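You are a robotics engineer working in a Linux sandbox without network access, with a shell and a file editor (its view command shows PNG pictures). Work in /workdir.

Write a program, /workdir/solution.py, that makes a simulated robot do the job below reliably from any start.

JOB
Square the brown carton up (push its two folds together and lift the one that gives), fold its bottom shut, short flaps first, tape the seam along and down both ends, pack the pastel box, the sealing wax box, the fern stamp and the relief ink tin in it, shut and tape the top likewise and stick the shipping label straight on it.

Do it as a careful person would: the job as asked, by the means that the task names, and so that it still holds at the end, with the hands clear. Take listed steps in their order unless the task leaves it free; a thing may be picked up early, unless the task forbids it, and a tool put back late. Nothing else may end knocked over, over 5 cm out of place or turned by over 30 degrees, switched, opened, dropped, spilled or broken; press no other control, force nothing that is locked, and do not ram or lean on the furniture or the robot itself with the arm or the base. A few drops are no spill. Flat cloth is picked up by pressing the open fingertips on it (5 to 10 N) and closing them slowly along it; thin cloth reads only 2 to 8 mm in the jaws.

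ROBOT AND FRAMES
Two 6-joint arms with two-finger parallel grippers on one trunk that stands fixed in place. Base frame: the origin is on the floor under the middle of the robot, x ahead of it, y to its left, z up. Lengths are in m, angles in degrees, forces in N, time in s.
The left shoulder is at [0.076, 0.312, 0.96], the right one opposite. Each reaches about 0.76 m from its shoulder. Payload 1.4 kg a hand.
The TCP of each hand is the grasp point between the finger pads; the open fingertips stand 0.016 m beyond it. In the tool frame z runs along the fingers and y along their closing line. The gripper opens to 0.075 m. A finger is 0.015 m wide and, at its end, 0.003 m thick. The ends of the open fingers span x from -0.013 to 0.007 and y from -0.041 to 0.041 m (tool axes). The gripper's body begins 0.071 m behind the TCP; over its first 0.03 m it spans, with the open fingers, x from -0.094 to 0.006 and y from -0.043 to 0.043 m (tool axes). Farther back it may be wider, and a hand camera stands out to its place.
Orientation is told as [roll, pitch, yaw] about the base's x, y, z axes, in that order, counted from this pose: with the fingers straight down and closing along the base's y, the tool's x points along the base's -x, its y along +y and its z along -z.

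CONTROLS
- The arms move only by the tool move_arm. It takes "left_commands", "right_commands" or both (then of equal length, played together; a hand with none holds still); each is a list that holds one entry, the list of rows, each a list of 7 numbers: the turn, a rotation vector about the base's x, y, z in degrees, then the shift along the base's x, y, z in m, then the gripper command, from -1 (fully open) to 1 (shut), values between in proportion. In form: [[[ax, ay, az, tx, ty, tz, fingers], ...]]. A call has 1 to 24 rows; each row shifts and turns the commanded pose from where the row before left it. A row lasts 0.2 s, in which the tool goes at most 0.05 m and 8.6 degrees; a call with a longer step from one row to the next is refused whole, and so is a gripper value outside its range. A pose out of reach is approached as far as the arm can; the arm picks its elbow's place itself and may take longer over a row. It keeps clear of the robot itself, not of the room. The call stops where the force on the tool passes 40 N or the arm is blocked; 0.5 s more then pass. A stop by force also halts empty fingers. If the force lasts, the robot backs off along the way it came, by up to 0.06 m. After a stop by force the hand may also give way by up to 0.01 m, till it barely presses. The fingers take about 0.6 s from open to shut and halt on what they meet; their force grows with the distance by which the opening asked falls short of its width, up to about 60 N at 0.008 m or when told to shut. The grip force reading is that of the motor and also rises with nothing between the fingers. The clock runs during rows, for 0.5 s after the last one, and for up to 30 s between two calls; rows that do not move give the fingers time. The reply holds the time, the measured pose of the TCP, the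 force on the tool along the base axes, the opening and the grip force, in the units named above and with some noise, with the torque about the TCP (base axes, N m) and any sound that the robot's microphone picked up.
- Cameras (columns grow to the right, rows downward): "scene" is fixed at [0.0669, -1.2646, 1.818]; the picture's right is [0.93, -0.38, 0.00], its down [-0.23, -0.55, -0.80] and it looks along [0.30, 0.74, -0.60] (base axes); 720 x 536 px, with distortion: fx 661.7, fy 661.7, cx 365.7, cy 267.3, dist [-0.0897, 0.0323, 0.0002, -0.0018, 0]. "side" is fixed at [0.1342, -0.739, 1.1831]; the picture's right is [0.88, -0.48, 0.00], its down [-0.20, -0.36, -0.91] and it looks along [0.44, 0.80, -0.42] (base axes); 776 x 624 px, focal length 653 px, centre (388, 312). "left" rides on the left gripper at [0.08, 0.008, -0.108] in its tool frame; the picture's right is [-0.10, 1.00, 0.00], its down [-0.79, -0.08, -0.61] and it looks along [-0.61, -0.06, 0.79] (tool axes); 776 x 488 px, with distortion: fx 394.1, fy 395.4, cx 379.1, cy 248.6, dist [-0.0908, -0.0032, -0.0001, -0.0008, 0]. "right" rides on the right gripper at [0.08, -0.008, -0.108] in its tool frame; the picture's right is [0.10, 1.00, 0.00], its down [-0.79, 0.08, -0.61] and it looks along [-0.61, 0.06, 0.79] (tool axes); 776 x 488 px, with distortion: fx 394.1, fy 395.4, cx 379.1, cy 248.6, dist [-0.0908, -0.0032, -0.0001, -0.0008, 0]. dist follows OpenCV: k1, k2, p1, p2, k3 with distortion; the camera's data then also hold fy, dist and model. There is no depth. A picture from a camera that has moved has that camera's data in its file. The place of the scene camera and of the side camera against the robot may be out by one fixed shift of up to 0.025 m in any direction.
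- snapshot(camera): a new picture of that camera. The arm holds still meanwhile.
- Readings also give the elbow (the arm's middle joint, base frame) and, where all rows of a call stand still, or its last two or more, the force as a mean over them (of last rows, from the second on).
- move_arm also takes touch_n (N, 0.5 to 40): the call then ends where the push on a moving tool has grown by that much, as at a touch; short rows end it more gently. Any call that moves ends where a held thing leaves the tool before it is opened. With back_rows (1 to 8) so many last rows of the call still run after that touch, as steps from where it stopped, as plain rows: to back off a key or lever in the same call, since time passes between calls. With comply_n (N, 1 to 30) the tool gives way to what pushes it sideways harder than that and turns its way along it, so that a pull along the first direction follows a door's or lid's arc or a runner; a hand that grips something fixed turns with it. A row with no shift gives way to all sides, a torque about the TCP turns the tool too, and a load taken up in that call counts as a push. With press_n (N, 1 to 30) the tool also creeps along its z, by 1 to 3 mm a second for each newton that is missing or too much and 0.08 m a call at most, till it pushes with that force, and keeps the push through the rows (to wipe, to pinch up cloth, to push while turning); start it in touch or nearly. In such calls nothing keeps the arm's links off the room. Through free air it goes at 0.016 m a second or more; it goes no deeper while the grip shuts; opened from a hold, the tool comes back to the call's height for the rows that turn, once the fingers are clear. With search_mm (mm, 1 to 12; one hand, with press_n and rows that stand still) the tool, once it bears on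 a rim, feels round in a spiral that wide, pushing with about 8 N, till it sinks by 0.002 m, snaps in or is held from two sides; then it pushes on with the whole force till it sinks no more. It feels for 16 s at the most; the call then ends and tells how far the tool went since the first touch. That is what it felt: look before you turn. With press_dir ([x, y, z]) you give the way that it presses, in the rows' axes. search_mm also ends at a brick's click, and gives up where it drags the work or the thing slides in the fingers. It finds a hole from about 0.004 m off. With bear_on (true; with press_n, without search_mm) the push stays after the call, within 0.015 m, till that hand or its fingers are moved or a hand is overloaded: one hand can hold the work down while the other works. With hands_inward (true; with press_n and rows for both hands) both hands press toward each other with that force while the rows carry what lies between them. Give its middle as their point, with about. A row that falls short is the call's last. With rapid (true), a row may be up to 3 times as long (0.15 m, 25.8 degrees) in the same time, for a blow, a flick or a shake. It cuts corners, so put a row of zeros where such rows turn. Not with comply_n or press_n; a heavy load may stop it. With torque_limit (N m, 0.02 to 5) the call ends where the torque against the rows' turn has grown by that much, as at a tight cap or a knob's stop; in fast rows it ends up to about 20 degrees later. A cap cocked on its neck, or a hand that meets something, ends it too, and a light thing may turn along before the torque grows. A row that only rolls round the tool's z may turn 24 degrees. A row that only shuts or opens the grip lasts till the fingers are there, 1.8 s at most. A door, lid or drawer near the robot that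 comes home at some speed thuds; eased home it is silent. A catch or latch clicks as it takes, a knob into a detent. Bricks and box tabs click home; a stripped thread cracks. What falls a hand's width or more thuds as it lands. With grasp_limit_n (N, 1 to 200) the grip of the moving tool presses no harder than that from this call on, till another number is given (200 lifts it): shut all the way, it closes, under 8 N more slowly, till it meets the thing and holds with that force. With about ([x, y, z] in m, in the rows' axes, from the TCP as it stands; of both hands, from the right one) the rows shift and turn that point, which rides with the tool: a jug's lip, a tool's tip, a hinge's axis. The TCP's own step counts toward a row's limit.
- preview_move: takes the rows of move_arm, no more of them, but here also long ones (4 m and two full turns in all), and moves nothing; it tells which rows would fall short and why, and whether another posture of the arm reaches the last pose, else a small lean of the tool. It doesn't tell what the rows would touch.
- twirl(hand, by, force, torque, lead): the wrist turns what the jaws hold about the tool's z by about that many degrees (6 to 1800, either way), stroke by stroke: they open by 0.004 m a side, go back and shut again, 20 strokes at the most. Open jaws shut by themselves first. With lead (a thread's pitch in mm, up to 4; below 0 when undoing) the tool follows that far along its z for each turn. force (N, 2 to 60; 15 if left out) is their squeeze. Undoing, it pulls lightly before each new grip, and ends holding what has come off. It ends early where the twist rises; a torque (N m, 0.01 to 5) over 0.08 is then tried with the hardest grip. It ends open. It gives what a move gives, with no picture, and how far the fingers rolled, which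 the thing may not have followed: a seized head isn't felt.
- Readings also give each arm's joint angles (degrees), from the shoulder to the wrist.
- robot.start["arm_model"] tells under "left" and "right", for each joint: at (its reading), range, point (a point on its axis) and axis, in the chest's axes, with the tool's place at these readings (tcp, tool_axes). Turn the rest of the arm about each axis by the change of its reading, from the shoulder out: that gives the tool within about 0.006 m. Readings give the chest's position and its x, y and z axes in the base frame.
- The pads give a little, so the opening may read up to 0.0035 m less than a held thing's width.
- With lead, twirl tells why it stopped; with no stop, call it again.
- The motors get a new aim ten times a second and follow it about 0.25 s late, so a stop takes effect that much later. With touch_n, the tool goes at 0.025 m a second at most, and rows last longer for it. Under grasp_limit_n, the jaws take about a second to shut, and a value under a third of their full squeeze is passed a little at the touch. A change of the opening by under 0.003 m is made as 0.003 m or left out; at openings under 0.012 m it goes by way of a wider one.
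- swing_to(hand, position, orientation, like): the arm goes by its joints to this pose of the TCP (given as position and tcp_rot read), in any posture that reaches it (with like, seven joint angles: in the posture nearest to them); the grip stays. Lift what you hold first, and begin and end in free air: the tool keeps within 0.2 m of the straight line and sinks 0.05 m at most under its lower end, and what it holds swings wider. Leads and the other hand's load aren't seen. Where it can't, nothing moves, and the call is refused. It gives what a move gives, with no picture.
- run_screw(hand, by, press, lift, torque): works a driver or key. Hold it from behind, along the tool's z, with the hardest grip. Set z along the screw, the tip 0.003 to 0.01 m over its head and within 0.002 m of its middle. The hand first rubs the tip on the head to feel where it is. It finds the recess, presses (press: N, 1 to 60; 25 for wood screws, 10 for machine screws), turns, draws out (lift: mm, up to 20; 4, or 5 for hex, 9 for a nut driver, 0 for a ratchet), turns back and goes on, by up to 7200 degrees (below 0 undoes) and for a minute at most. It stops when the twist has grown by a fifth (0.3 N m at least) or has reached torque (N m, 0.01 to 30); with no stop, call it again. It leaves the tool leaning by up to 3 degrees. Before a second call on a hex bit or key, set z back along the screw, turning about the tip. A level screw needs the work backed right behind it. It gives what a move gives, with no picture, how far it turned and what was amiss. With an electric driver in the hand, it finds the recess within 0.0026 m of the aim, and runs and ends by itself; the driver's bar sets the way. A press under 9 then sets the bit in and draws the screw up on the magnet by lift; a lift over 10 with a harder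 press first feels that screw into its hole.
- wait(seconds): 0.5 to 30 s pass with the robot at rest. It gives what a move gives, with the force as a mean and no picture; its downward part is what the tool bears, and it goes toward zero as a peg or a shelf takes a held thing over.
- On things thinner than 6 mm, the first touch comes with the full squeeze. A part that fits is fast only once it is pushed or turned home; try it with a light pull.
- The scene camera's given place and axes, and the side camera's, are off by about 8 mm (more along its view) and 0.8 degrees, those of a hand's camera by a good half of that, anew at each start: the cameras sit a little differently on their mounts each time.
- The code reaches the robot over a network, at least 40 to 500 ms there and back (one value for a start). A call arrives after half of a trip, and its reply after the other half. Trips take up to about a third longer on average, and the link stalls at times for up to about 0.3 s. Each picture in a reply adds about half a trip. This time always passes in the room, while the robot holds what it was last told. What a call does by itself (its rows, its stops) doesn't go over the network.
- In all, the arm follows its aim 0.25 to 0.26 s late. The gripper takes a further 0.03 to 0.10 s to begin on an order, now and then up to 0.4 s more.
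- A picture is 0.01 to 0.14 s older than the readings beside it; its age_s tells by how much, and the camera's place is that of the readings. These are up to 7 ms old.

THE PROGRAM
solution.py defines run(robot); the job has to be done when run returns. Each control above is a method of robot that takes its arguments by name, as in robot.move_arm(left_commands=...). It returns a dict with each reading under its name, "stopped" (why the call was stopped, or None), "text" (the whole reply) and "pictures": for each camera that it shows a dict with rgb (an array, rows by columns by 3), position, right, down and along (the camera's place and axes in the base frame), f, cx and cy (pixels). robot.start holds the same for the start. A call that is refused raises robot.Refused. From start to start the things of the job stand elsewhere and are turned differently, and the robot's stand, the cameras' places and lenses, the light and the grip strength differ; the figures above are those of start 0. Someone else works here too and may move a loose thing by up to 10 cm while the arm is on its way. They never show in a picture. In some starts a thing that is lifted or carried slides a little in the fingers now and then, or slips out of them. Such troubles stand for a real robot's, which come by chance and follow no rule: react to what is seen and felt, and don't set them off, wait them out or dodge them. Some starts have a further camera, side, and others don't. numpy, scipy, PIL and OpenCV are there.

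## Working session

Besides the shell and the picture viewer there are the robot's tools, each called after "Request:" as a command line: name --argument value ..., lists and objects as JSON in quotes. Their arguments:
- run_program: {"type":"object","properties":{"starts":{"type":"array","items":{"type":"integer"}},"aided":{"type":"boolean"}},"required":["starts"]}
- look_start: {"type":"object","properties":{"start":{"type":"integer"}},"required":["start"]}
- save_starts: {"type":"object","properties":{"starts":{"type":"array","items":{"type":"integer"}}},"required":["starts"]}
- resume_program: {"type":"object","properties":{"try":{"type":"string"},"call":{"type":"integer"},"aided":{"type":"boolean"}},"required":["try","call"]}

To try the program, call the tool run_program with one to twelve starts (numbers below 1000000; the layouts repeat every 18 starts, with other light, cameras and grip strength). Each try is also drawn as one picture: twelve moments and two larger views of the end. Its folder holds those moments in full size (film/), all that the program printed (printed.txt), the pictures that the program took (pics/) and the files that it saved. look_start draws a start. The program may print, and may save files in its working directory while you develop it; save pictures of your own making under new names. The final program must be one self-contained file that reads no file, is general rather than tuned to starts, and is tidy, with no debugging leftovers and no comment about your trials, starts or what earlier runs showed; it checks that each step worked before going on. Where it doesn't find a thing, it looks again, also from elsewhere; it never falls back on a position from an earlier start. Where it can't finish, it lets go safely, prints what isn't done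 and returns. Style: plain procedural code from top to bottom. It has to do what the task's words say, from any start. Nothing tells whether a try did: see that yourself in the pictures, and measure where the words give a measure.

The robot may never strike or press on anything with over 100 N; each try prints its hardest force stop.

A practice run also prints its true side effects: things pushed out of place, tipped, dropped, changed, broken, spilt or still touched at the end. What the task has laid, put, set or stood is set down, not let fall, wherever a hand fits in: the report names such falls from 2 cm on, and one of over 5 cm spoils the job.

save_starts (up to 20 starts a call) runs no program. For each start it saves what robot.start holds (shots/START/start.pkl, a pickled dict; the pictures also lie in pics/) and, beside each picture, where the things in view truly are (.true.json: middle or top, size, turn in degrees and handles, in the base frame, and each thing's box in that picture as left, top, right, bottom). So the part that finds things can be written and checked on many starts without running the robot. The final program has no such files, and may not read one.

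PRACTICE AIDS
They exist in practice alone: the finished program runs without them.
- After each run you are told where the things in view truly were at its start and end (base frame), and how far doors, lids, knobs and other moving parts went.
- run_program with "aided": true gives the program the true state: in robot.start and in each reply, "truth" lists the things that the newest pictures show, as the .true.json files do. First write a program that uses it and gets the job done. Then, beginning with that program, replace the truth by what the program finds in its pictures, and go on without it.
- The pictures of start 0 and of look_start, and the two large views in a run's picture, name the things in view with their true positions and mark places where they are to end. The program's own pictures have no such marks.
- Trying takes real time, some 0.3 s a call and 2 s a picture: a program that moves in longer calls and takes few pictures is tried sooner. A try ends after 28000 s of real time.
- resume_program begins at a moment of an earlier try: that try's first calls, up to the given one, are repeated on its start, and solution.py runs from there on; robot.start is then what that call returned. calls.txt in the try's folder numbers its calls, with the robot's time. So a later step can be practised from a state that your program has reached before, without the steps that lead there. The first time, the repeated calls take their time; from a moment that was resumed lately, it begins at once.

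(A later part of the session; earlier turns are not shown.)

Request:
run_program --starts '[56,58,63,68,61,69]' --aided true

```text
start 56: the program ran to its end; ended at 1627 s after 741 calls; force stops 0; side effects: none; picture: runs/081_start56/film.png
truly, at the start (base frame, m): brown carton middle [0.47, -0.221, 0.722], turned -73.0 degrees; pastel box middle [0.46, 0.016, 0.731], turned -102.0 degrees; brown carton inside top [0.428, -0.234, 0.793], turned -73.0 degrees; sealing wax box middle [0.575, -0.017, 0.73], turned 123.0 degrees; fern stamp middle [0.59, 0.076, 0.732], turned 62.0 degrees; relief ink tin middle [0.707, -0.158, 0.737], turned 98.0 degrees; shipping label middle [0.672, 0.034, 0.795], turned -95.0 degrees; brown carton left bottom flap middle [0.381, -0.212, 0.728], turned to 0.0 degrees (shut 90.0, open 0.0); brown carton front bottom flap middle [0.388, -0.246, 0.722], turned to 0.0 degrees (shut 90.0, open 0.0); brown carton left wall middle [0.46, -0.187, 0.728], turned to 2.0 degrees (shut 90.0, open 0.0); brown carton back bottom flap middle [0.43, -0.38, 0.731], turned to 0.0 degrees (shut 90.0, open 0.0); brown carton right bottom flap middle [0.444, -0.412, 0.724], turned to -0.0 degrees (shut 90.0, open 0.0); brown carton back wall middle [0.512, -0.354, 0.731], turned to 178.0 degrees (shut 90.0, open 0.0); brown carton left top flap middle [0.539, -0.162, 0.728], turned to 0.0 degrees (shut 90.0, open 0.0); brown carton front top flap middle [0.553, -0.195, 0.722], turned to 0.0 degrees (shut 90.0, open 0.0); brown carton right wall middle [0.523, -0.388, 0.724], turned to 2.0 degrees (shut 90.0, open 0.0)
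truly, at the end (base frame, m): brown carton middle [0.518, -0.101, 0.772], turned -46.0 degrees; pastel box middle [0.417, -0.116, 0.738], turned -130.0 degrees; brown carton inside top [0.466, -0.15, 0.728], turned -46.0 degrees; sealing wax box middle [0.495, -0.211, 0.737], turned -138.0 degrees; fern stamp middle [0.449, -0.168, 0.735], turned 133.0 degrees; relief ink tin middle [0.449, -0.169, 0.765], turned 83.0 degrees; shipping label middle [0.672, 0.034, 0.795], turned -95.0 degrees; red tape gun middle [0.465, -0.646, 0.749], turned 16.0 degrees; brown carton left top flap middle [0.42, -0.1, 0.819], turned to 89.9 degrees (shut 90.0, open 0.0); brown carton back top flap middle [0.444, -0.18, 0.823], turned to 90.1 degrees (shut 90.0, open 0.0); brown carton front top flap middle [0.492, -0.125, 0.823], turned to 90.2 degrees (shut 90.0, open 0.0); brown carton left wall middle [0.394, -0.075, 0.772], turned to 87.2 degrees (shut 90.0, open 0.0); brown carton right top flap middle [0.516, -0.205, 0.819], turned to 89.9 degrees (shut 90.0, open 0.0); brown carton back wall middle [0.418, -0.204, 0.772], turned to 92.8 degrees (shut 90.0, open 0.0); brown carton left bottom flap middle [0.42, -0.1, 0.725], turned to 89.7 degrees (shut 90.0, open 0.0); brown carton back bottom flap middle [0.444, -0.18, 0.722], turned to 90.0 degrees (shut 90.0, open 0.0)
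truly, parts that move: brown carton left bottom flap turns from 90 (shut) to 0 (open) degrees: 0 at the start, 0 to 146 on the way, 89.7 at the end; brown carton front bottom flap turns from 90 (shut) to 0 (open) degrees: 0 at the start, -1.2 to 90.4 on the way, 90 at the end; brown carton left wall turns from 90 (shut) to 0 (open) degrees: 2 at the start, 2 to 135 on the way, 87.2 at the end; brown carton back bottom flap turns from 90 (shut) to 0 (open) degrees: 0 at the start, -6.5 to 90.3 on the way, 90 at the end; brown carton right bottom flap turns from 90 (shut) to 0 (open) degrees: -0 at the start, -0.1 to 145.5 on the way, 89.7 at the end; brown carton back wall turns from 90 (shut) to 0 (open) degrees: 178 at the start, 45 to 178 on the way, 92.8 at the end; brown carton left top flap turns from 90 (shut) to 0 (open) degrees: 0 at the start, -0.7 to 145.6 on the way, 89.9 at the end; brown carton front top flap turns from 90 (shut) to 0 (open) degrees: 0 at the start, -8.4 to 90.2 on the way, 90.2 at the end
pack: the hand does not hold what it should
shut and tape: the tape does not hold the flaps from end to end

start 58: the program ran to its end; ended at 752 s after 370 calls; force stops 0; side effects: none; picture: runs/081_start58/film.png
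truly, at the start (base frame, m): brown carton middle [0.368, -0.153, 0.722], turned -93.0 degrees; pastel box middle [0.257, 0.189, 0.731], turned -87.0 degrees; brown carton inside top [0.324, -0.15, 0.793], turned -93.0 degrees; sealing wax box middle [0.43, 0.189, 0.73], turned 39.0 degrees; fern stamp middle [0.311, 0.091, 0.732], turned 36.0 degrees; relief ink tin middle [0.406, 0.066, 0.737], turned 120.0 degrees; shipping label middle [0.543, 0.07, 0.795], turned -75.0 degrees; brown carton left bottom flap middle [0.288, -0.113, 0.728], turned to 0.0 degrees (shut 90.0, open 0.0); brown carton front bottom flap middle [0.282, -0.148, 0.722], turned to 0.0 degrees (shut 90.0, open 0.0); brown carton left wall middle [0.37, -0.118, 0.728], turned to 2.0 degrees (shut 90.0, open 0.0); brown carton left top flap middle [0.453, -0.123, 0.728], turned to 0.0 degrees (shut 90.0, open 0.0); brown carton back bottom flap middle [0.274, -0.287, 0.731], turned to 0.0 degrees (shut 90.0, open 0.0); brown carton front top flap middle [0.454, -0.158, 0.722], turned to 0.0 degrees (shut 90.0, open 0.0); brown carton back wall middle [0.36, -0.293, 0.731], turned to 178.0 degrees (shut 90.0, open 0.0); brown carton right bottom flap middle [0.275, -0.323, 0.724], turned to -0.0 degrees (shut 90.0, open 0.0); brown carton right wall middle [0.358, -0.328, 0.724], turned to 2.0 degrees (shut 90.0, open 0.0)
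truly, at the end (base frame, m): brown carton middle [0.383, -0.232, 0.841], turned -45.0 degrees; pastel box middle [0.494, 0.208, 0.731], turned 3.0 degrees; brown carton inside top [0.433, -0.181, 0.886], turned -45.0 degrees; sealing wax box middle [0.425, 0.298, 0.73], turned 0.0 degrees; fern stamp middle [0.319, 0.238, 0.732], turned 48.0 degrees; relief ink tin middle [0.323, 0.39, 0.737], turned 95.0 degrees; shipping label middle [0.543, 0.07, 0.795], turned -75.0 degrees; brown carton left bottom flap middle [0.384, -0.134, 0.888], turned to 90.0 degrees (shut 90.0, open 0.0); brown carton left wall middle [0.36, -0.108, 0.841], turned to 87.2 degrees (shut 90.0, open 0.0); brown carton back bottom flap middle [0.463, -0.16, 0.892], turned to 90.3 degrees (shut 90.0, open 0.0); brown carton front bottom flap middle [0.408, -0.207, 0.892], turned to 90.2 degrees (shut 90.0, open 0.0); red tape gun middle [0.419, -0.577, 0.749], turned 19.0 degrees; brown carton back wall middle [0.489, -0.135, 0.841], turned to 92.8 degrees (shut 90.0, open 0.0); brown carton left top flap middle [0.36, -0.108, 0.759], turned to 0.1 degrees (shut 90.0, open 0.0)
truly, parts that move: brown carton left bottom flap turns from 90 (shut) to 0 (open) degrees: 0 at the start, 0 to 144.9 on the way, 90 at the end; brown carton front bottom flap turns from 90 (shut) to 0 (open) degrees: 0 at the start, -3.7 to 90.4 on the way, 90.2 at the end; brown carton left wall turns from 90 (shut) to 0 (open) degrees: 2 at the start, 2 to 135 on the way, 87.2 at the end; brown carton left top flap turns from 90 (shut) to 0 (open) degrees: 0 at the start, 0 to 0.1 on the way, 0.1 at the end; brown carton back bottom flap turns from 90 (shut) to 0 (open) degrees: 0 at the start, -10.5 to 90.4 on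 the way, 90.3 at the end; brown carton front top flap turns from 90 (shut) to 0 (open) degrees: 0 at the start, 0 to 5.3 on the way, 1.2 at the end; brown carton back wall turns from 90 (shut) to 0 (open) degrees: 178 at the start, 45 to 178 on the way, 92.8 at the end; brown carton right bottom flap turns from 90 (shut) to 0 (open) degrees: -0 at the start, -0 to 146.2 on the way, 90 at the end
topple: no way within reach to slide the carton
topple: no way within reach to slide the carton
topple: no way within reach to slide the carton
topple: no way within reach to slide the carton
Giving up: topple
Not done: packing the pastel box, packing the sealing wax box, packing the fern stamp, packing the relief ink tin, shutting and taping its top, sticking the label on

start 63: the program ran to its end; ended at 1546 s after 778 calls; force stops 0; side effects: none; picture: runs/081_start63/film.png
truly, at the start (base frame, m): brown carton middle [0.3, -0.177, 0.722], turned -76.0 degrees; pastel box middle [0.278, 0.121, 0.731], turned -163.0 degrees; brown carton inside top [0.256, -0.188, 0.793], turned -76.0 degrees; sealing wax box middle [0.373, 0.152, 0.73], turned 88.0 degrees; fern stamp middle [0.444, 0.014, 0.732], turned -23.0 degrees; relief ink tin middle [0.354, 0.032, 0.737], turned -22.0 degrees; shipping label middle [0.558, 0.068, 0.795], turned -95.0 degrees; brown carton left wall middle [0.291, -0.143, 0.728], turned to 2.0 degrees (shut 90.0, open 0.0); brown carton left bottom flap middle [0.211, -0.163, 0.728], turned to 0.0 degrees (shut 90.0, open 0.0); brown carton left top flap middle [0.371, -0.123, 0.728], turned to 0.0 degrees (shut 90.0, open 0.0); brown carton front bottom flap middle [0.216, -0.198, 0.722], turned to 0.0 degrees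 (shut 90.0, open 0.0); brown carton front top flap middle [0.383, -0.157, 0.722], turned to 0.0 degrees (shut 90.0, open 0.0); brown carton back wall middle [0.334, -0.313, 0.731], turned to 178.0 degrees (shut 90.0, open 0.0); brown carton back bottom flap middle [0.25, -0.334, 0.731], turned to 0.0 degrees (shut 90.0, open 0.0); brown carton back top flap middle [0.417, -0.292, 0.731], turned to 0.0 degrees (shut 90.0, open 0.0); brown carton right wall middle [0.342, -0.348, 0.724], turned to 2.0 degrees (shut 90.0, open 0.0)
truly, at the end (base frame, m): brown carton middle [0.503, -0.168, 0.772], turned -50.0 degrees; pastel box middle [0.402, -0.176, 0.738], turned 46.0 degrees; brown carton inside top [0.448, -0.214, 0.728], turned -50.0 degrees; sealing wax box middle [0.476, -0.276, 0.737], turned 36.0 degrees; fern stamp middle [0.431, -0.233, 0.735], turned 135.0 degrees; relief ink tin middle [0.428, -0.234, 0.765], turned 18.0 degrees; shipping label middle [0.558, 0.068, 0.795], turned -95.0 degrees; brown carton left top flap middle [0.406, -0.16, 0.819], turned to 89.9 degrees (shut 90.0, open 0.0); brown carton left wall middle [0.382, -0.134, 0.772], turned to 87.2 degrees (shut 90.0, open 0.0); brown carton front top flap middle [0.476, -0.191, 0.823], turned to 90.3 degrees (shut 90.0, open 0.0); brown carton back wall middle [0.397, -0.264, 0.772], turned to 92.8 degrees (shut 90.0, open 0.0); brown carton back top flap middle [0.424, -0.242, 0.823], turned to 90.1 degrees (shut 90.0, open 0.0); red tape gun middle [0.442, -0.582, 0.749], turned 22.0 degrees; brown carton left bottom flap middle [0.406, -0.16, 0.725], turned to 89.7 degrees (shut 90.0, open 0.0); brown carton right top flap middle [0.494, -0.272, 0.819], turned to 90.0 degrees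 (shut 90.0, open 0.0); label feeder middle [0.596, 0.065, 0.757], turned -95.0 degrees
truly, parts that move: brown carton left wall turns from 90 (shut) to 0 (open) degrees: 2 at the start, 2 to 135 on the way, 87.2 at the end; brown carton left bottom flap turns from 90 (shut) to 0 (open) degrees: 0 at the start, -0.8 to 145.7 on the way, 89.7 at the end; brown carton left top flap turns from 90 (shut) to 0 (open) degrees: 0 at the start, -16.9 to 145.6 on the way, 89.9 at the end; brown carton front bottom flap turns from 90 (shut) to 0 (open) degrees: 0 at the start, -3.2 to 90.4 on the way, 90 at the end; brown carton front top flap turns from 90 (shut) to 0 (open) degrees: 0 at the start, -5.3 to 90.4 on the way, 90.3 at the end; brown carton back wall turns from 90 (shut) to 0 (open) degrees: 178 at the start, 45 to 178 on the way, 92.8 at the end; brown carton back bottom flap turns from 90 (shut) to 0 (open) degrees: 0 at the start, -7.5 to 90.3 on the way, 90 at the end; brown carton back top flap turns from 90 (shut) to 0 (open) degrees: 0 at the start, -1.5 to 90.3 on the way, 90.1 at the end
shut and tape: the long flaps do not stay down
shut and tape: the tape does not hold the flaps from end to end
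shut and tape: the tape does not hold the flaps from end to end

start 68: the program ran to its end; ended at 1767 s after 830 calls; force stops 0; side effects: none; picture: runs/081_start68/film.png
truly, at the start (base frame, m): brown carton middle [0.495, -0.063, 0.722], turned -86.0 degrees; pastel box middle [0.354, 0.289, 0.731], turned -89.0 degrees; brown carton inside top [0.451, -0.066, 0.793], turned -86.0 degrees; sealing wax box middle [0.439, 0.197, 0.73], turned -154.0 degrees; fern stamp middle [0.425, 0.296, 0.732], turned 71.0 degrees; relief ink tin middle [0.554, 0.13, 0.737], turned -79.0 degrees; shipping label middle [0.638, 0.176, 0.795], turned -87.0 degrees; brown carton left bottom flap middle [0.41, -0.033, 0.728], turned to 0.0 degrees (shut 90.0, open 0.0); brown carton front bottom flap middle [0.409, -0.068, 0.722], turned to 0.0 degrees (shut 90.0, open 0.0); brown carton left wall middle [0.493, -0.028, 0.728], turned to 2.0 degrees (shut 90.0, open 0.0); brown carton back bottom flap middle [0.418, -0.208, 0.731], turned to 0.0 degrees (shut 90.0, open 0.0); brown carton right bottom flap middle [0.424, -0.243, 0.724], turned to -0.0 degrees (shut 90.0, open 0.0); label feeder middle [0.676, 0.178, 0.757], turned -87.0 degrees; brown carton left top flap middle [0.575, -0.022, 0.728], turned to 0.0 degrees (shut 90.0, open 0.0); brown carton back wall middle [0.504, -0.202, 0.731], turned to 178.0 degrees (shut 90.0, open 0.0); brown carton right wall middle [0.507, -0.238, 0.724], turned to 2.0 degrees (shut 90.0, open 0.0)
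truly, at the end (base frame, m): brown carton middle [0.528, -0.087, 0.772], turned -48.0 degrees; pastel box middle [0.421, -0.108, 0.738], turned -133.0 degrees; brown carton inside top [0.475, -0.135, 0.728], turned -48.0 degrees; sealing wax box middle [0.502, -0.199, 0.737], turned -142.0 degrees; fern stamp middle [0.453, -0.158, 0.735], turned 130.0 degrees; relief ink tin middle [0.455, -0.154, 0.765], turned 102.0 degrees; shipping label middle [0.638, 0.176, 0.795], turned -87.0 degrees; red tape gun middle [0.531, -0.511, 0.749], turned 31.0 degrees; brown carton left top flap middle [0.43, -0.084, 0.819], turned to 90.0 degrees (shut 90.0, open 0.0); brown carton front top flap middle [0.501, -0.111, 0.823], turned to 90.3 degrees (shut 90.0, open 0.0); brown carton back top flap middle [0.452, -0.164, 0.823], turned to 90.0 degrees (shut 90.0, open 0.0); brown carton left wall middle [0.405, -0.058, 0.772], turned to 87.2 degrees (shut 90.0, open 0.0); brown carton right top flap middle [0.523, -0.191, 0.819], turned to 90.0 degrees (shut 90.0, open 0.0); green twine cone middle [0.835, -0.443, 0.787], turned -90.0 degrees; brown carton back wall middle [0.426, -0.188, 0.772], turned to 92.8 degrees (shut 90.0, open 0.0); brown carton right wall middle [0.548, -0.217, 0.772], turned to 87.2 degrees (shut 90.0, open 0.0)
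truly, parts that move: brown carton left bottom flap turns from 90 (shut) to 0 (open) degrees: 0 at the start, -0.2 to 146.3 on the way, 89.7 at the end; brown carton front bottom flap turns from 90 (shut) to 0 (open) degrees: 0 at the start, -2.9 to 90.3 on the way, 90 at the end; brown carton left wall turns from 90 (shut) to 0 (open) degrees: 2 at the start, 2 to 135 on the way, 87.2 at the end; brown carton back bottom flap turns from 90 (shut) to 0 (open) degrees: 0 at the start, -10.7 to 90.3 on the way, 90 at the end; brown carton right bottom flap turns from 90 (shut) to 0 (open) degrees: -0 at the start, -0.1 to 145.4 on the way, 89.7 at the end; brown carton left top flap turns from 90 (shut) to 0 (open) degrees: 0 at the start, -0.4 to 145.8 on the way, 90 at the end; brown carton back wall turns from 90 (shut) to 0 (open) degrees: 178 at the start, 45 to 178 on the way, 92.8 at the end; brown carton right wall turns from 90 (shut) to 0 (open) degrees: 2 at the start, 2 to 135 on the way, 87.2 at the end
topple: a pose is out of reach
shut and tape: the tape does not hold the flaps from end to end
shut and tape: the tape does not hold the flaps from end to end
shut and tape: an arm fell short of its way: stopped in row 3 (right hand): the arm was blocked; the commanded pose is now the measured one
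shut and tape: the tape does not hold the flaps from end to end
Giving up: shut and tape
Not done: shutting and taping its top, sticking the label on

start 61: the program crashed; ended at 886 s after 396 calls; force stops 0; side effects: order gun on the floor; picture: runs/081_start61/film.png
truly, at the start (base frame, m): brown carton middle [0.517, -0.143, 0.722], turned -123.0 degrees; pastel box middle [0.418, 0.09, 0.731], turned -46.0 degrees; brown carton inside top [0.48, -0.118, 0.793], turned -123.0 degrees; sealing wax box middle [0.546, 0.081, 0.73], turned 8.0 degrees; fern stamp middle [0.49, 0.197, 0.732], turned -137.0 degrees; relief ink tin middle [0.366, 0.192, 0.737], turned -38.0 degrees; shipping label middle [0.637, 0.083, 0.795], turned -78.0 degrees; brown carton back bottom flap middle [0.368, -0.212, 0.731], turned to 0.0 degrees (shut 90.0, open 0.0); brown carton front bottom flap middle [0.445, -0.095, 0.722], turned to 0.0 degrees (shut 90.0, open 0.0); brown carton right bottom flap middle [0.352, -0.244, 0.724], turned to -0.0 degrees (shut 90.0, open 0.0); brown carton left bottom flap middle [0.468, -0.068, 0.728], turned to 0.0 degrees (shut 90.0, open 0.0); brown carton back wall middle [0.44, -0.26, 0.731], turned to 178.0 degrees (shut 90.0, open 0.0); brown carton right wall middle [0.421, -0.289, 0.724], turned to 2.0 degrees (shut 90.0, open 0.0); brown carton left wall middle [0.537, -0.114, 0.728], turned to 2.0 degrees (shut 90.0, open 0.0); brown carton back top flap middle [0.512, -0.307, 0.731], turned to 0.0 degrees (shut 90.0, open 0.0); brown carton right top flap middle [0.49, -0.335, 0.724], turned to -0.0 degrees (shut 90.0, open 0.0)
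truly, at the end (base frame, m): brown carton middle [0.374, -0.264, 0.841], turned -49.0 degrees; pastel box middle [0.467, 0.392, 0.731], turned -7.0 degrees; brown carton inside top [0.429, -0.217, 0.886], turned -49.0 degrees; sealing wax box middle [0.619, 0.304, 0.73], turned 1.0 degrees; fern stamp middle [0.423, 0.304, 0.732], turned -91.0 degrees; relief ink tin middle [0.494, 0.212, 0.737], turned -49.0 degrees; shipping label middle [0.637, 0.083, 0.795], turned -79.0 degrees; brown carton right bottom flap middle [0.478, -0.273, 0.888], turned to 89.9 degrees (shut 90.0, open 0.0); brown carton right wall middle [0.5, -0.301, 0.841], turned to 87.2 degrees (shut 90.0, open 0.0); brown carton front bottom flap middle [0.401, -0.241, 0.892], turned to 90.3 degrees (shut 90.0, open 0.0); brown carton back bottom flap middle [0.46, -0.199, 0.892], turned to 90.1 degrees (shut 90.0, open 0.0); brown carton right top flap middle [0.5, -0.301, 0.759], turned to 0.1 degrees (shut 90.0, open 0.0); brown carton left bottom flap middle [0.383, -0.166, 0.888], turned to 89.9 degrees (shut 90.0, open 0.0); brown carton back wall middle [0.488, -0.175, 0.841], turned to 92.8 degrees (shut 90.0, open 0.0); brown carton front top flap middle [0.375, -0.263, 0.755], turned to 0.9 degrees (shut 90.0, open 0.0); brown carton left wall middle [0.362, -0.138, 0.841], turned to 87.2 degrees (shut 90.0, open 0.0)
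truly, parts that move: brown carton back bottom flap turns from 90 (shut) to 0 (open) degrees: 0 at the start, -2.9 to 90.3 on the way, 90.1 at the end; brown carton front bottom flap turns from 90 (shut) to 0 (open) degrees: 0 at the start, -1.8 to 90.4 on the way, 90.3 at the end; brown carton right bottom flap turns from 90 (shut) to 0 (open) degrees: -0 at the start, -0.1 to 145.8 on the way, 89.9 at the end; brown carton left bottom flap turns from 90 (shut) to 0 (open) degrees: 0 at the start, -0.4 to 147.1 on the way, 89.9 at the end; brown carton back wall turns from 90 (shut) to 0 (open) degrees: 178 at the start, 45 to 178 on the way, 92.8 at the end; brown carton right wall turns from 90 (shut) to 0 (open) degrees: 2 at the start, 2 to 135 on the way, 87.2 at the end; brown carton left wall turns from 90 (shut) to 0 (open) degrees: 2 at the start, 2 to 135 on the way, 87.2 at the end; brown carton back top flap turns from 90 (shut) to 0 (open) degrees: 0 at the start, -0.8 to 1.4 on the way, 0.9 at the end
t of its way: stopped in row 6 (right hand): the arm was blocked; the commanded pose is now the measured one
shut and tape: an arm fell short of its way: stopped in row 3 (right hand): the arm was blocked; the commanded pose is now the measured one
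While withdrawing: an arm fell short of its way: stopped in row 3 (right hand): the arm was blocked; the commanded pose is now the measured one
While withdrawing: an arm fell short of its way: stopped in row 3 (right hand): the arm was blocked; the commanded pose is now the measured one
shut and tape: an arm fell short of its way: stopped in row 10 (right hand): the arm was blocked; the commanded pose is now the measured one
While withdrawing: an arm fell short of its way: stopped in row 3 (right hand): the arm was blocked; the commanded pose is now the measured one
While withdrawing: an arm fell short of its way: stopped in row 3 (right hand): the arm was blocked; the commanded pose is now the measured one
While withdrawing: an arm fell short of its way: stopped in row 13 (right hand): the arm was blocked; the commanded pose is now the measured one
Traceback (most recent call last):
  File "solution.py", line 2298, in run
    job()
    ~~~^^
  File "solution.py", line 2277, in job
    close_end()
    ~~~~~~~~~^^
  File "solution.py", line 2265, in close_end
    attempt(shut_and_tape)
    ~~~~~~~^^^^^^^^^^^^^^^
  File "solution.py", line 2212, in attempt
    return step(*args)
  File "solution.py", line 2254, in shut_and_tape
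    tape_seam()
    ~~~~~~~~~^^
  File "solution.py", line 2380, in wrapped
    try: return _f(*a, **k)
                ~~^^^^^^^^^
  File "solution.py", line 1985, in tape_seam
    if gun_reach(g.gun, TAPING_GRIP) < 1:
       ~~~~~~~~~^^^^^^^^^^^^^^^^^^^^
  File "solution.py", line 1757, in gun_reach
    return rate([{"right": on_gun(spots, grip, up)} for up in (0, 0.06)], surroundings(["gun"]) + carton_solids(),
                           ~~~~~~^^^^^^^^^^^^^^^^^
  File "solution.py", line 1744, in on_gun
    return place(spot, (grip[0] + (GUN_HEIGHT + up) * Z, grip[1]))
  File "solution.py", line 108, in place
    T = about(Z, np.asarray(spot)[..., 2])
                 ~~~~~~~~~~~~~~~~^^^^^^^^
IndexError: too many indices for array: array is 0-dimensional, but 1 were indexed

start 69: the program ran to its end; ended at 999 s after 477 calls; force stops 0; side effects: none; picture: runs/081_start69/film.png
truly, at the start (base frame, m): brown carton middle [0.441, -0.167, 0.722], turned -108.0 degrees; pastel box middle [0.305, 0.122, 0.731], turned -93.0 degrees; brown carton inside top [0.398, -0.154, 0.793], turned -108.0 degrees; sealing wax box middle [0.306, 0.044, 0.73], turned 2.0 degrees; fern stamp middle [0.411, 0.14, 0.732], turned -95.0 degrees; relief ink tin middle [0.304, -0.03, 0.737], turned -106.0 degrees; shipping label middle [0.519, 0.109, 0.795], turned -97.0 degrees; brown carton back bottom flap middle [0.315, -0.274, 0.731], turned to 0.0 degrees (shut 90.0, open 0.0); brown carton front bottom flap middle [0.358, -0.141, 0.722], turned to 0.0 degrees (shut 90.0, open 0.0); brown carton back wall middle [0.397, -0.3, 0.731], turned to 178.0 degrees (shut 90.0, open 0.0); brown carton right bottom flap middle [0.308, -0.308, 0.724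], turned to -0.0 degrees (shut 90.0, open 0.0); brown carton left bottom flap middle [0.373, -0.109, 0.728], turned to 0.0 degrees (shut 90.0, open 0.0); brown carton right wall middle [0.387, -0.334, 0.724], turned to 2.0 degrees (shut 90.0, open 0.0); brown carton left wall middle [0.451, -0.134, 0.728], turned to 2.0 degrees (shut 90.0, open 0.0); brown carton back top flap middle [0.48, -0.327, 0.731], turned to 0.0 degrees (shut 90.0, open 0.0); brown carton front top flap middle [0.523, -0.194, 0.722], turned to 0.0 degrees (shut 90.0, open 0.0)
truly, at the end (base frame, m): brown carton middle [0.478, -0.031, 0.834], turned -101.0 degrees; pastel box middle [0.491, 0.393, 0.731], turned 9.0 degrees; brown carton inside top [0.428, -0.008, 0.77], turned -101.0 degrees; sealing wax box middle [0.343, 0.393, 0.73], turned 17.0 degrees; fern stamp middle [0.395, 0.302, 0.732], turned -180.0 degrees; relief ink tin middle [0.493, 0.274, 0.737], turned -125.0 degrees; shipping label middle [0.519, 0.109, 0.795], turned -97.0 degrees; brown carton left top flap middle [0.403, 0.077, 0.909], turned to -1.0 degrees (shut 90.0, open 0.0); brown carton right top flap middle [0.364, -0.13, 0.867], turned to -0.0 degrees (shut 90.0, open 0.0); brown carton left wall middle [0.431, 0.086, 0.832], turned to 87.3 degrees (shut 90.0, open 0.0); red tape gun middle [0.412, -0.592, 0.749], turned 19.0 degrees; brown carton back top flap middle [0.316, -0.014, 0.869], turned to 1.2 degrees (shut 90.0, open 0.0); brown carton right wall middle [0.392, -0.12, 0.79], turned to 87.3 degrees (shut 90.0, open 0.0); brown carton left bottom flap middle [0.442, 0.057, 0.782], turned to 89.8 degrees (shut 90.0, open 0.0); brown carton front top flap middle [0.448, -0.041, 0.914], turned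 to 0.8 degrees (shut 90.0, open 0.0); brown carton back wall middle [0.345, -0.003, 0.788], turned to 92.7 degrees (shut 90.0, open 0.0)
truly, parts that move: brown carton back bottom flap turns from 90 (shut) to 0 (open) degrees: 0 at the start, -7.1 to 90.3 on the way, 90.1 at the end; brown carton front bottom flap turns from 90 (shut) to 0 (open) degrees: 0 at the start, -2.9 to 90.4 on the way, 90.2 at the end; brown carton back wall turns from 90 (shut) to 0 (open) degrees: 178 at the start, 45 to 178 on the way, 92.7 at the end; brown carton right bottom flap turns from 90 (shut) to 0 (open) degrees: -0 at the start, -0 to 145.5 on the way, 89.8 at the end; brown carton left bottom flap turns from 90 (shut) to 0 (open) degrees: 0 at the start, -0.8 to 145.9 on the way, 89.8 at the end; brown carton right wall turns from 90 (shut) to 0 (open) degrees: 2 at the start, 2 to 135 on the way, 87.3 at the end; brown carton left wall turns from 90 (shut) to 0 (open) degrees: 2 at the start, 2 to 135 on the way, 87.3 at the end; brown carton back top flap turns from 90 (shut) to 0 (open) degrees: 0 at the start, -0.5 to 3 on the way, 1.2 at the end
stand up: the carton is not where it should be
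stand up: the carton is not where it should be
stand up: the carton is not where it should be
stand up: the carton is not where it should be
Giving up: stand up
Not done: packing the pastel box, packing the sealing wax box, packing the fern stamp, packing the relief ink tin, shutting and taping its top, sticking the label on
```

```bash
cd /workdir; for n in 56 58 63 68 61 69; do echo "#### $n"; grep -E "^==|RETRY|TEXT \[.[^h]|lack|SWING|  heard|leans|spot t|roll shift|thud" runs/081_start$n/log.txt | cut -c1-150 | sed "s/'rip'/r/g; s/ real=.*//" | awk '/^== [0-9]+ (fold_long)/{p=1} p' | grep -v -E "== [0-9]+ pack|roll shift" | head -48; done
```

```text
#### 56
== 10 fold_long_flaps  t=553.2
   spot tape the carton [ 0.46  -0.14  43.257] 3.658660374922809
== 11 tape_seam  t=597.3
   heard [r, r] [r, r, r, r, r, r, r, r, r] [r]
== 12 topple  t=753.0
   TEXT ["left hand out of reach, approached as far as the arm can: row 1 (row 1: the arm would meet the robot's body; short by 0.01 m and 2.0 degrees
   TEXT ["left hand out of reach, approached as far as the arm can: row 1 (row 1: the arm would meet the robot's body; short by 0.011 m and 3.0 degree
   SWING left
== 13 stand_up  t=843.0
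   lack left 7
RETRY pack the hand does not hold what it should
== 19 turn_to  t=1067.2
== 20 fold_short_flaps  t=1095.8
   spot tape the carton [ 0.47 -0.16 42.  ] 5.0
== 21 turn_to  t=1195.3
== 22 fold_long_flaps  t=1253.0
   spot tape the carton [ 0.47  -0.16  41.991] 5.0
== 23 tape_seam  t=1308.4
   heard [r, r] [r, r, r, r, r, r, r, r] []
RETRY shut_and_tape the tape does not hold the flaps from end to end
   spot tape the carton [ 0.47  -0.14  43.182] 5.0
== 24 tape_seam  t=1490.1
   heard [r, r] [r, r, r, r, r, r, r, r] [r]
== DEADLINE
#### 58
== 10 fold_long_flaps  t=491.4
   spot tape the carton [ 0.43  -0.18  41.512] 5.0
== 11 tape_seam  t=533.4
   heard [r, r] [r, r, r, r, r, r, r, r, r] [r, r]
== 12 topple  t=670.7
   spot topple the carton [ 0.45 -0.18 20.  ] 5.0
    leans = [best(choices, clamp_fit(ends, hand, choices).min(0) - 0.02 * np.abs(choices - 35), "slide the carton", -6)
RETRY topple no way within reach to slide the carton
== 13 topple  t=698.6
   spot topple the carton [ 0.45 -0.18 20.  ] 5.0
    leans = [best(choices, clamp_fit(ends, hand, choices).min(0) - 0.02 * np.abs(choices - 35), "slide the carton", -6)
RETRY topple no way within reach to slide the carton
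== 14 topple  t=718.3
   spot topple the carton [ 0.45 -0.18 20.  ] 5.0
    leans = [best(choices, clamp_fit(ends, hand, choices).min(0) - 0.02 * np.abs(choices - 35), "slide the carton", -6)
RETRY topple no way within reach to slide the carton
== 15 topple  t=737.7
   spot topple the carton [ 0.45 -0.18 20.  ] 5.0
    leans = [best(choices, clamp_fit(ends, hand, choices).min(0) - 0.02 * np.abs(choices - 35), "slide the carton", -6)
RETRY topple no way within reach to slide the carton
#### 63
== 10 fold_long_flaps  t=531.0
RETRY shut_and_tape the long flaps do not stay down
   spot tape the carton [ 0.45 -0.14 45.  ] 5.0
== 11 turn_to  t=604.0
== 12 fold_long_flaps  t=604.0
   spot tape the carton [ 0.45  -0.14  46.502] 5.0
== 13 tape_seam  t=661.5
   heard [r, r] [r, r, r, r, r, r, r, r, r, r, r] [r, r]
== 14 topple  t=800.7
   spot topple the carton [ 0.46 -0.14 25.  ] 5.0
   leans [np.float64(30.0), np.float64(60.0)]
== 15 stand_up  t=892.0
   lack left 11
== 20 turn_to  t=1039.1
== 21 fold_short_flaps  t=1062.4
   spot tape the carton [ 0.45 -0.22 39.  ] 3.57231850801427
== 22 turn_to  t=1119.1
== 23 fold_long_flaps  t=1171.4
   spot tape the carton [ 0.45  -0.22  39.881] 2.4731679745138977
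== 24 tape_seam  t=1218.4
   heard [r, 'snap', r] [r, r, r, r, r, r, r, r, r] [r, r, 'snap', r]
RETRY shut_and_tape the tape does not hold the flaps from end to end
   spot tape the carton [ 0.45 -0.22 39.33] 3.154408420683908
== 25 tape_seam  t=1393.0
   heard [r, 'snap', r] [r, r, r, r, r, r, r, r, r, r, r] [r, r, 'snap', r]
RETRY shut_and_tape the tape does not hold the flaps from end to end
   spot tape the carton [ 0.45  -0.22  39.296] 3.1963532216287414
== DEADLINE
#### 68
== 10 fold_long_flaps  t=487.4
   spot tape the carton [ 0.46  -0.14  46.983] 5.0
== 11 tape_seam  t=533.4
   heard [r] [r, r, r, r, r, r, r, r, r, r] [r, r]
== 12 topple  t=680.5
   TEXT ["left hand out of reach, approached as far as the arm can: row 1 (row 1: the arm would meet the robot's body; short by 0.011 m and 3.0 degree
RETRY topple a pose is out of reach
   SWING left
== 13 topple  t=759.6
== 14 stand_up  t=759.6
   lack left 6
== 19 turn_to  t=938.1
== 20 fold_short_flaps  t=964.2
   spot tape the carton [ 0.48 -0.14 45.  ] 5.0
== 21 turn_to  t=1025.3
== 22 fold_long_flaps  t=1076.2
   spot tape the carton [ 0.48  -0.14  45.082] 5.0
== 23 tape_seam  t=1121.2
   heard [r, 'snap', r] [r, r, r, r, r, r, r, r, r, r] [r, r, 'snap', r]
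RETRY shut_and_tape the tape does not hold the flaps from end to end
   spot tape the carton [ 0.48 -0.14 45.65] 5.0
== 24 tape_seam  t=1296.8
   heard [r, 'snap', r] [r, r, r, r, r, r, r, r, r, r] [r, r, 'snap', r]
RETRY shut_and_tape the tape does not hold the flaps from end to end
   spot tape the carton [ 0.48  -0.14  45.564] 5.0
== 25 tape_seam  t=1466.3
   TEXT ['stopped in row 3 (right hand): the arm was blocked; the commanded pose is now the measured one']
RETRY shut_and_tape an arm fell short of its way: stopped in row 3 (right hand): the arm was blocked; the commanded pose is now the measured one
   SWING right
   spot tape the carton [ 0.48  -0.14  44.074] 5.0
== 26 tape_seam  t=1601.6
   heard [r, 'snap', r] [r, r, r, r, r, r, r, r, r, r, r] [r, r, 'snap', r]
RETRY shut_and_tape the tape does not hold the flaps from end to end
#### 61
== 10 fold_long_flaps  t=495.7
   spot tape the carton [ 0.46  -0.14  48.419] 5.0
== 11 tape_seam  t=544.0
   TEXT ['stopped in row 3 (right hand): the arm was blocked; the commanded pose is now the measured one']
RETRY shut_and_tape an arm fell short of its way: stopped in row 3 (right hand): the arm was blocked; the commanded pose is now the measured one
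   TEXT ['stopped in row 3 (right hand): the arm was blocked; the commanded pose is now the measured one']
   TEXT ['stopped in row 3 (right hand): the arm was blocked; the commanded pose is now the measured one']
   TEXT ['stopped in row 3 (right hand): the arm was blocked; the commanded pose is now the measured one']
RETRY shut_and_tape an arm fell short of its way: stopped in row 3 (right hand): the arm was blocked; the commanded pose is now the measured one
   TEXT ['stopped in row 3 (right hand): the arm was blocked; the commanded pose is now the measured one']
   TEXT ['stopped in row 3 (right hand): the arm was blocked; the commanded pose is now the measured one']
   SWING right
   spot tape the carton [ 0.46  -0.14  48.527] 5.0
== 12 tape_seam  t=698.0
   TEXT ['stopped in row 10 (right hand): the arm was blocked; the commanded pose is now the measured one']
RETRY shut_and_tape an arm fell short of its way: stopped in row 10 (right hand): the arm was blocked; the commanded pose is now the measured one
   TEXT ['stopped in row 3 (right hand): the arm was blocked; the commanded pose is now the measured one']
   TEXT ['stopped in row 3 (right hand): the arm was blocked; the commanded pose is now the measured one']
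   TEXT ['heard: thud, thud, thud, thud']
   SWING right
   spot tape the carton [ 0.43 -0.22 40.  ] 5.0
== 13 slide_to  t=831.1
   leans [np.float64(25.0), np.float64(50.0)]
== 14 tape_seam  t=883.8
#### 69
== 10 fold_long_flaps  t=516.3
   spot tape the carton [ 0.44  -0.14  46.263] 5.0
== 11 tape_seam  t=555.4
   heard [r] [r, r, r, r, r, r, r, r, r, r, r] [r, r]
== 12 topple  t=690.2
   spot topple the carton [ 0.46 -0.14 25.  ] 5.0
   leans [np.float64(30.0), np.float64(60.0)]
== 13 stand_up  t=780.5
   lack left 7
RETRY stand_up the carton is not where it should be
RETRY stand_up the carton is not where it should be
RETRY stand_up the carton is not where it should be
RETRY stand_up the carton is not where it should be
```

```bash
cd /workdir; f(){ W=150 dev/lg $1 $2 $2 | sed -n '/LOCATED/,/  heard/p' | sed "s/   TEXT //; s/ w21.[0-9]//; s/th87//" | awk '/roller/{printf "%s\n",$0;next} /^t/{printf "%s ",$0;next} {print}' | sed 's/  */ /g' | cut -c1-170; }; f 081_start68 23; f 081_start56 23 | tail -42
```

```text
 LOCATED 471,-141,46 sq94 fl53,51,90,90 moved1 err 1,-1,0.3 
t1154.8 L 432,-99,911 e2,-1,-2/0 F0,1,1 m15 t1155.8 L 429,-100,915 e0,-1,2/0 F0,0,0 m15 t1157.6 L 424,-94,867 e-5,5,-7/2 F1,-1,-2 m20 | c470,-139,772 psi45 bt54 ft53 t115
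 roll shift -2.999999999999878 0.58997846
t1174.8 R 676,-328,905 e4,1,4/1 F0,-1,0 m16 roller 3,-135,-4 true -6,-138,5
t1176.4 R 663,-318,897 e2,2,-2/1 F-2,1,-1 m20 roller 0,-115,-8 true -11,-123,-3
['heard: rip']
t1178.0 R 660,-316,898 e1,2,-2/0 F-4,3,-1 m20 roller -1,-116,-9 true -11,-122,-6
['heard: snap, rip']
t1179.6 R 660,-314,917 e2,3,-4/1 F-4,3,0 m20 roller 0,-116,10 true -9,-123,14
['heard: rip']
t1181.2 R 660,-314,938 e1,3,-6/1 F-5,3,-1 m19 roller 1,-116,30 true -9,-122,35
t1182.5 R 663,-317,948 e5,0,-4/0 F-1,0,-1 m19 roller 1,-124,40 true -8,-123,43
t1184.5 R 654,-311,984 e3,1,-3/0 F-1,0,0 m20 roller -1,-128,61 true -12,-127,66
t1186.9 R 635,-292,1013 e3,0,-1/1 F0,0,-1 m25 roller 0,-117,78 true -11,-116,82
t1189.3 R 605,-260,1021 e5,1,-1/1 F-1,-1,0 m29 roller 2,-91,75 true -9,-89,80
t1190.5 R 600,-259,1004 e3,0,-7/1 F0,0,-1 m29 roller -4,-87,59 true -15,-86,65
['heard: rip']
t1191.5 R 600,-259,1002 e2,-2,-9/1 F0,0,-4 m30 roller -3,-87,56 true -12,-85,64
t1192.6 R 597,-253,1003 e3,-2,0/1 F0,1,-6 m30 roller 0,-82,64 true -10,-79,64
['heard: rip, rip']
t1195.5 R 559,-214,1007 e5,-2,0/1 F0,1,-7 m35 roller 2,-34,63 true -7,-32,64
t1197.3 L 433,-87,866 e3,0,1/1 F0,0,0 m40 w43.9 t1200.0 L 478,-50,861 e-2,0,0/0 F0,1,0 m19 t1201.1 L 478,-57,844 e0,1,1/0 F0,-1,0 m19 t1202.7 L 476,-56,829 e-2,2,-2/1 F0,
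t1206.8 R 491,-148,1020 e5,-1,0/1 F0,1,-6 m45 roller 1,28,63 true -8,32,64
['heard: rip, rip, rip, rip']
t1211.4 R 409,-70,1028 e4,-1,-2/1 F-1,0,-6 m34 roller -2,89,63 true -9,95,65
t1213.0 R 404,-61,1032 e4,2,1/0 F-2,-1,2 m35 roller 3,93,67 true -6,102,66
t1215.8 R 361,-21,1035 e3,3,2/1 F-3,-1,2 m33 roller 2,102,77 true -5,114,76
t1219.2 R 310,26,1003 e2,3,-2/1 F-4,-1,3 m31 roller -1,119,69 true -7,134,65
t1222.1 R 281,55,966 e2,2,-2/1 F-3,-1,2 m31 roller -1,129,56 true -6,143,51
t1223.7 R 280,56,944 e2,2,-2/1 F-4,-1,2 m24 roller 0,129,36 true -5,142,32
t1225.1 L 472,-58,828 e-6,0,-3/2 F0,1,-10 m19 R 292,43,941 e7,-5,-4/3 F-3,0,2 m23 roller -9,104,40 true -13,120,34
['heard: rip']
t1226.5 L 466,-57,828 e-12,1,-3/3 F-1,1,-11 m19 R 295,45,937 e7,-6,-4/4 F1,-2,1 m22 roller -5,102,37 true -7,121,31
t1227.9 R 297,48,920 e6,-6,-3/4 F1,-3,1 m17 roller -2,103,20 true -6,121,15
['heard: rip, snap, rip']
t1229.4 R 299,47,903 e5,-5,-3/3 F1,-3,0 m12 roller 0,103,0 true -2,120,-6
t1230.8 L 469,-58,829 e-9,0,-2/2 F1,0,-10 m19 R 307,45,906 e2,3,0/1 F-3,0,1 m11 roller 11,122,-7 true 5,121,-14
t1232.8 R 315,29,932 e3,3,2/1 F-3,-1,1 m22 roller 6,129,0 true 1,128,-6
t1234.6 R 328,11,946 e3,3,2/1 F-2,-1,1 m22 roller 2,130,1 true -3,128,-4
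t1236.6 R 347,-10,959 e1,4,4/1 F-3,-2,2 m21 roller 2,136,1 true -6,134,-3
t1238.0 R 335,-2,953 e2,2,-1/0 F-3,-2,3 m22 roller -3,148,-4 true -10,145,-8
 heard ['rip', 'snap', 'rip'] ['rip', 'rip', 'rip', 'rip', 'rip', 'rip', 'rip', 'rip', 'rip', 'rip'] ['rip', 'rip', 'snap', 'rip']
 LOCATED 471,-140,46 sq94 fl90,90,90,90 moved1 err 0,-1,0.5 
RETRY shut_and_tape the tape does not hold the flaps from end to end
t1273.7 L 433,-31,1058 e-1,1,-2/0 F0,0,1 m12 t1275.1 L 433,-31,1058 e-1,1,-2/0 F0,0,1 m12 w12.1 t1277.0 L 416,0,1108 e-2,-1,-1/0 F1,0,-1 m11 w12.1 t1278.2 R 510,-541,814 
 spot tape the carton [ 0.48 -0.14 45.65] 5.0
 roll shift -3.799999999999873 0.63401985
t1372.1 R 661,-351,905 e-1,2,2/0 F-1,-1,0 m8 roller 1,-130,-5 true 10,-140,13
t1373.5 R 649,-339,895 e-5,6,-8/3 F-1,1,0 m12 roller -4,-107,-9 true 4,-122,8
['heard: rip']
t1375.1 R 645,-334,901 e-3,1,-3/1 F-4,4,-1 m16 roller 0,-117,-8 true 7,-122,7
['heard: rip']
t1376.8 R 646,-334,923 e-2,2,-3/1 F-3,3,1 m15 roller 0,-117,14 true 6,-122,30
['heard: rip']
t1378.3 R 647,-334,939 e-1,2,-7/1 F-3,3,1 m14 roller 0,-117,30 true 6,-122,45
t1379.7 R 648,-336,948 e0,0,-5/1 F0,-1,1 m14 roller 1,-124,38 true 7,-123,54
t1381.8 R 639,-329,981 e-3,1,-8/1 F1,0,1 m15 roller -3,-125,58 true 1,-124,74
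t1384.0 R 623,-308,1015 e-1,1,-3/1 F0,0,0 m21 roller 2,-117,77 true 8,-114,95
t1386.3 R 592,-276,1025 e0,2,-2/0 F0,0,1 m29 roller 1,-92,75 true 7,-86,93
t1387.5 R 589,-276,1008 e-1,0,-8/1 F0,0,0 m29 roller -3,-89,59 true 3,-86,75
t1388.4 R 588,-275,1001 e-1,-2,-15/2 F0,0,-1 m30 roller -4,-90,50 true 0,-85,67
['heard: rip']
t1389.8 R 587,-268,998 e2,-3,-5/2 F-1,0,-5 m30 roller 5,-85,59 true 11,-81,64
['heard: rip, rip']
t1392.5 R 546,-226,1004 e3,-2,2/2 F-1,0,-5 m35 roller 5,-35,65 true 11,-30,64
t1394.2 L 426,-98,865 e1,2,0/1 F0,0,0 m35 w44.0 t1396.8 L 475,-64,860 e0,0,0/0 F0,1,0 m24 t1397.8 L 474,-72,841 e1,1,0/0 F0,-1,-1 m24 t1399.4 L 471,-70,828 e-3,2,-2/2 F0,
t1403.6 R 476,-159,1018 e2,-2,1/2 F-1,-1,-5 m46 roller 1,29,65 true 9,38,65
['heard: rip, rip']
t1408.2 R 397,-76,1026 e1,-1,-1/1 F-3,-2,-2 m35 roller -2,90,64 true 7,104,65
t1409.5 R 390,-69,1031 e-2,1,0/0 F-3,-2,4 m36 roller -1,96,67 true 5,109,66
t1412.3 R 352,-27,1030 e-2,2,-2/0 F3,1,-4 m34 roller 0,100,74 true 9,117,73
t1415.6 R 302,24,1003 e-2,1,-2/0 F2,0,-1 m33 roller -2,117,72 true 7,139,67
t1418.4 R 274,56,963 e-2,1,-2/0 F2,0,-1 m34 roller -1,129,56 true 9,152,49
t1419.9 R 275,58,942 e-1,2,-2/0 F1,0,-1 m27 roller 2,128,38 true 12,150,30
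t1421.1 L 466,-71,827 e-8,1,-3/2 F0,0,-10 m24 R 284,43,936 e3,-6,-5/4 F2,0,-1 m26 roller -9,104,40 true 3,128,31
t1422.4 L 459,-70,827 e-14,3,-3/4 F0,0,-10 m24 R 289,42,930 e4,-11,-6/5 F5,-2,-2 m25 roller -10,96,38 true 1,120,30
t1424.0 R 294,47,912 e5,-10,-6/6 F5,-3,-2 m20 roller -3,97,20 true 10,121,11
t1425.4 R 296,47,898 e4,-9,-4/5 F5,-3,-3 m16 roller 0,97,2 true 12,122,-8
t1427.1 L 463,-72,827 e-11,1,-3/3 F2,-1,-10 m24 R 304,44,900 e-3,3,0/1 F4,0,-3 m14 roller 15,124,-8 true 23,124,-18
t1429.0 R 312,26,927 e-1,4,1/1 F4,0,-4 m24 roller 8,131,-2 true 16,131,-11
t1430.8 R 324,4,945 e-1,3,4/1 F4,1,-5 m24 roller 4,130,2 true 13,129,-4
t1432.7 R 341,-17,957 e-3,4,5/1 F9,3,-11 m23 roller 2,136,2 true 13,133,-3
t1434.1 R 331,-10,949 e-2,2,-3/0 F3,1,-4 m23 roller -4,148,-6 true 5,143,-12
 heard ['rip', 'rip'] ['rip', 'rip', 'rip', 'rip', 'rip', 'rip', 'rip', 'rip'] []
 LOCATED 464,-153,44 sq93 fl88,90,90,90 moved2 err -2,-2,0.5 
RETRY shut_and_tape the tape does not hold the flaps from end to end
t1469.3 L 361,-77,1072 e0,2,0/1 F0,0,0 m13 t1470.7 L 361,-77,1071 e0,2,0/1 F0,0,0 m13 w12.0 t1472.5 L 344,-47,1117 e0,0,-2/0 F0,0,0 m11 w12.0 t1473.6 R 416,-667,811 e-3,3
 spot tape the carton [ 0.47 -0.14 43.182] 5.0
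```

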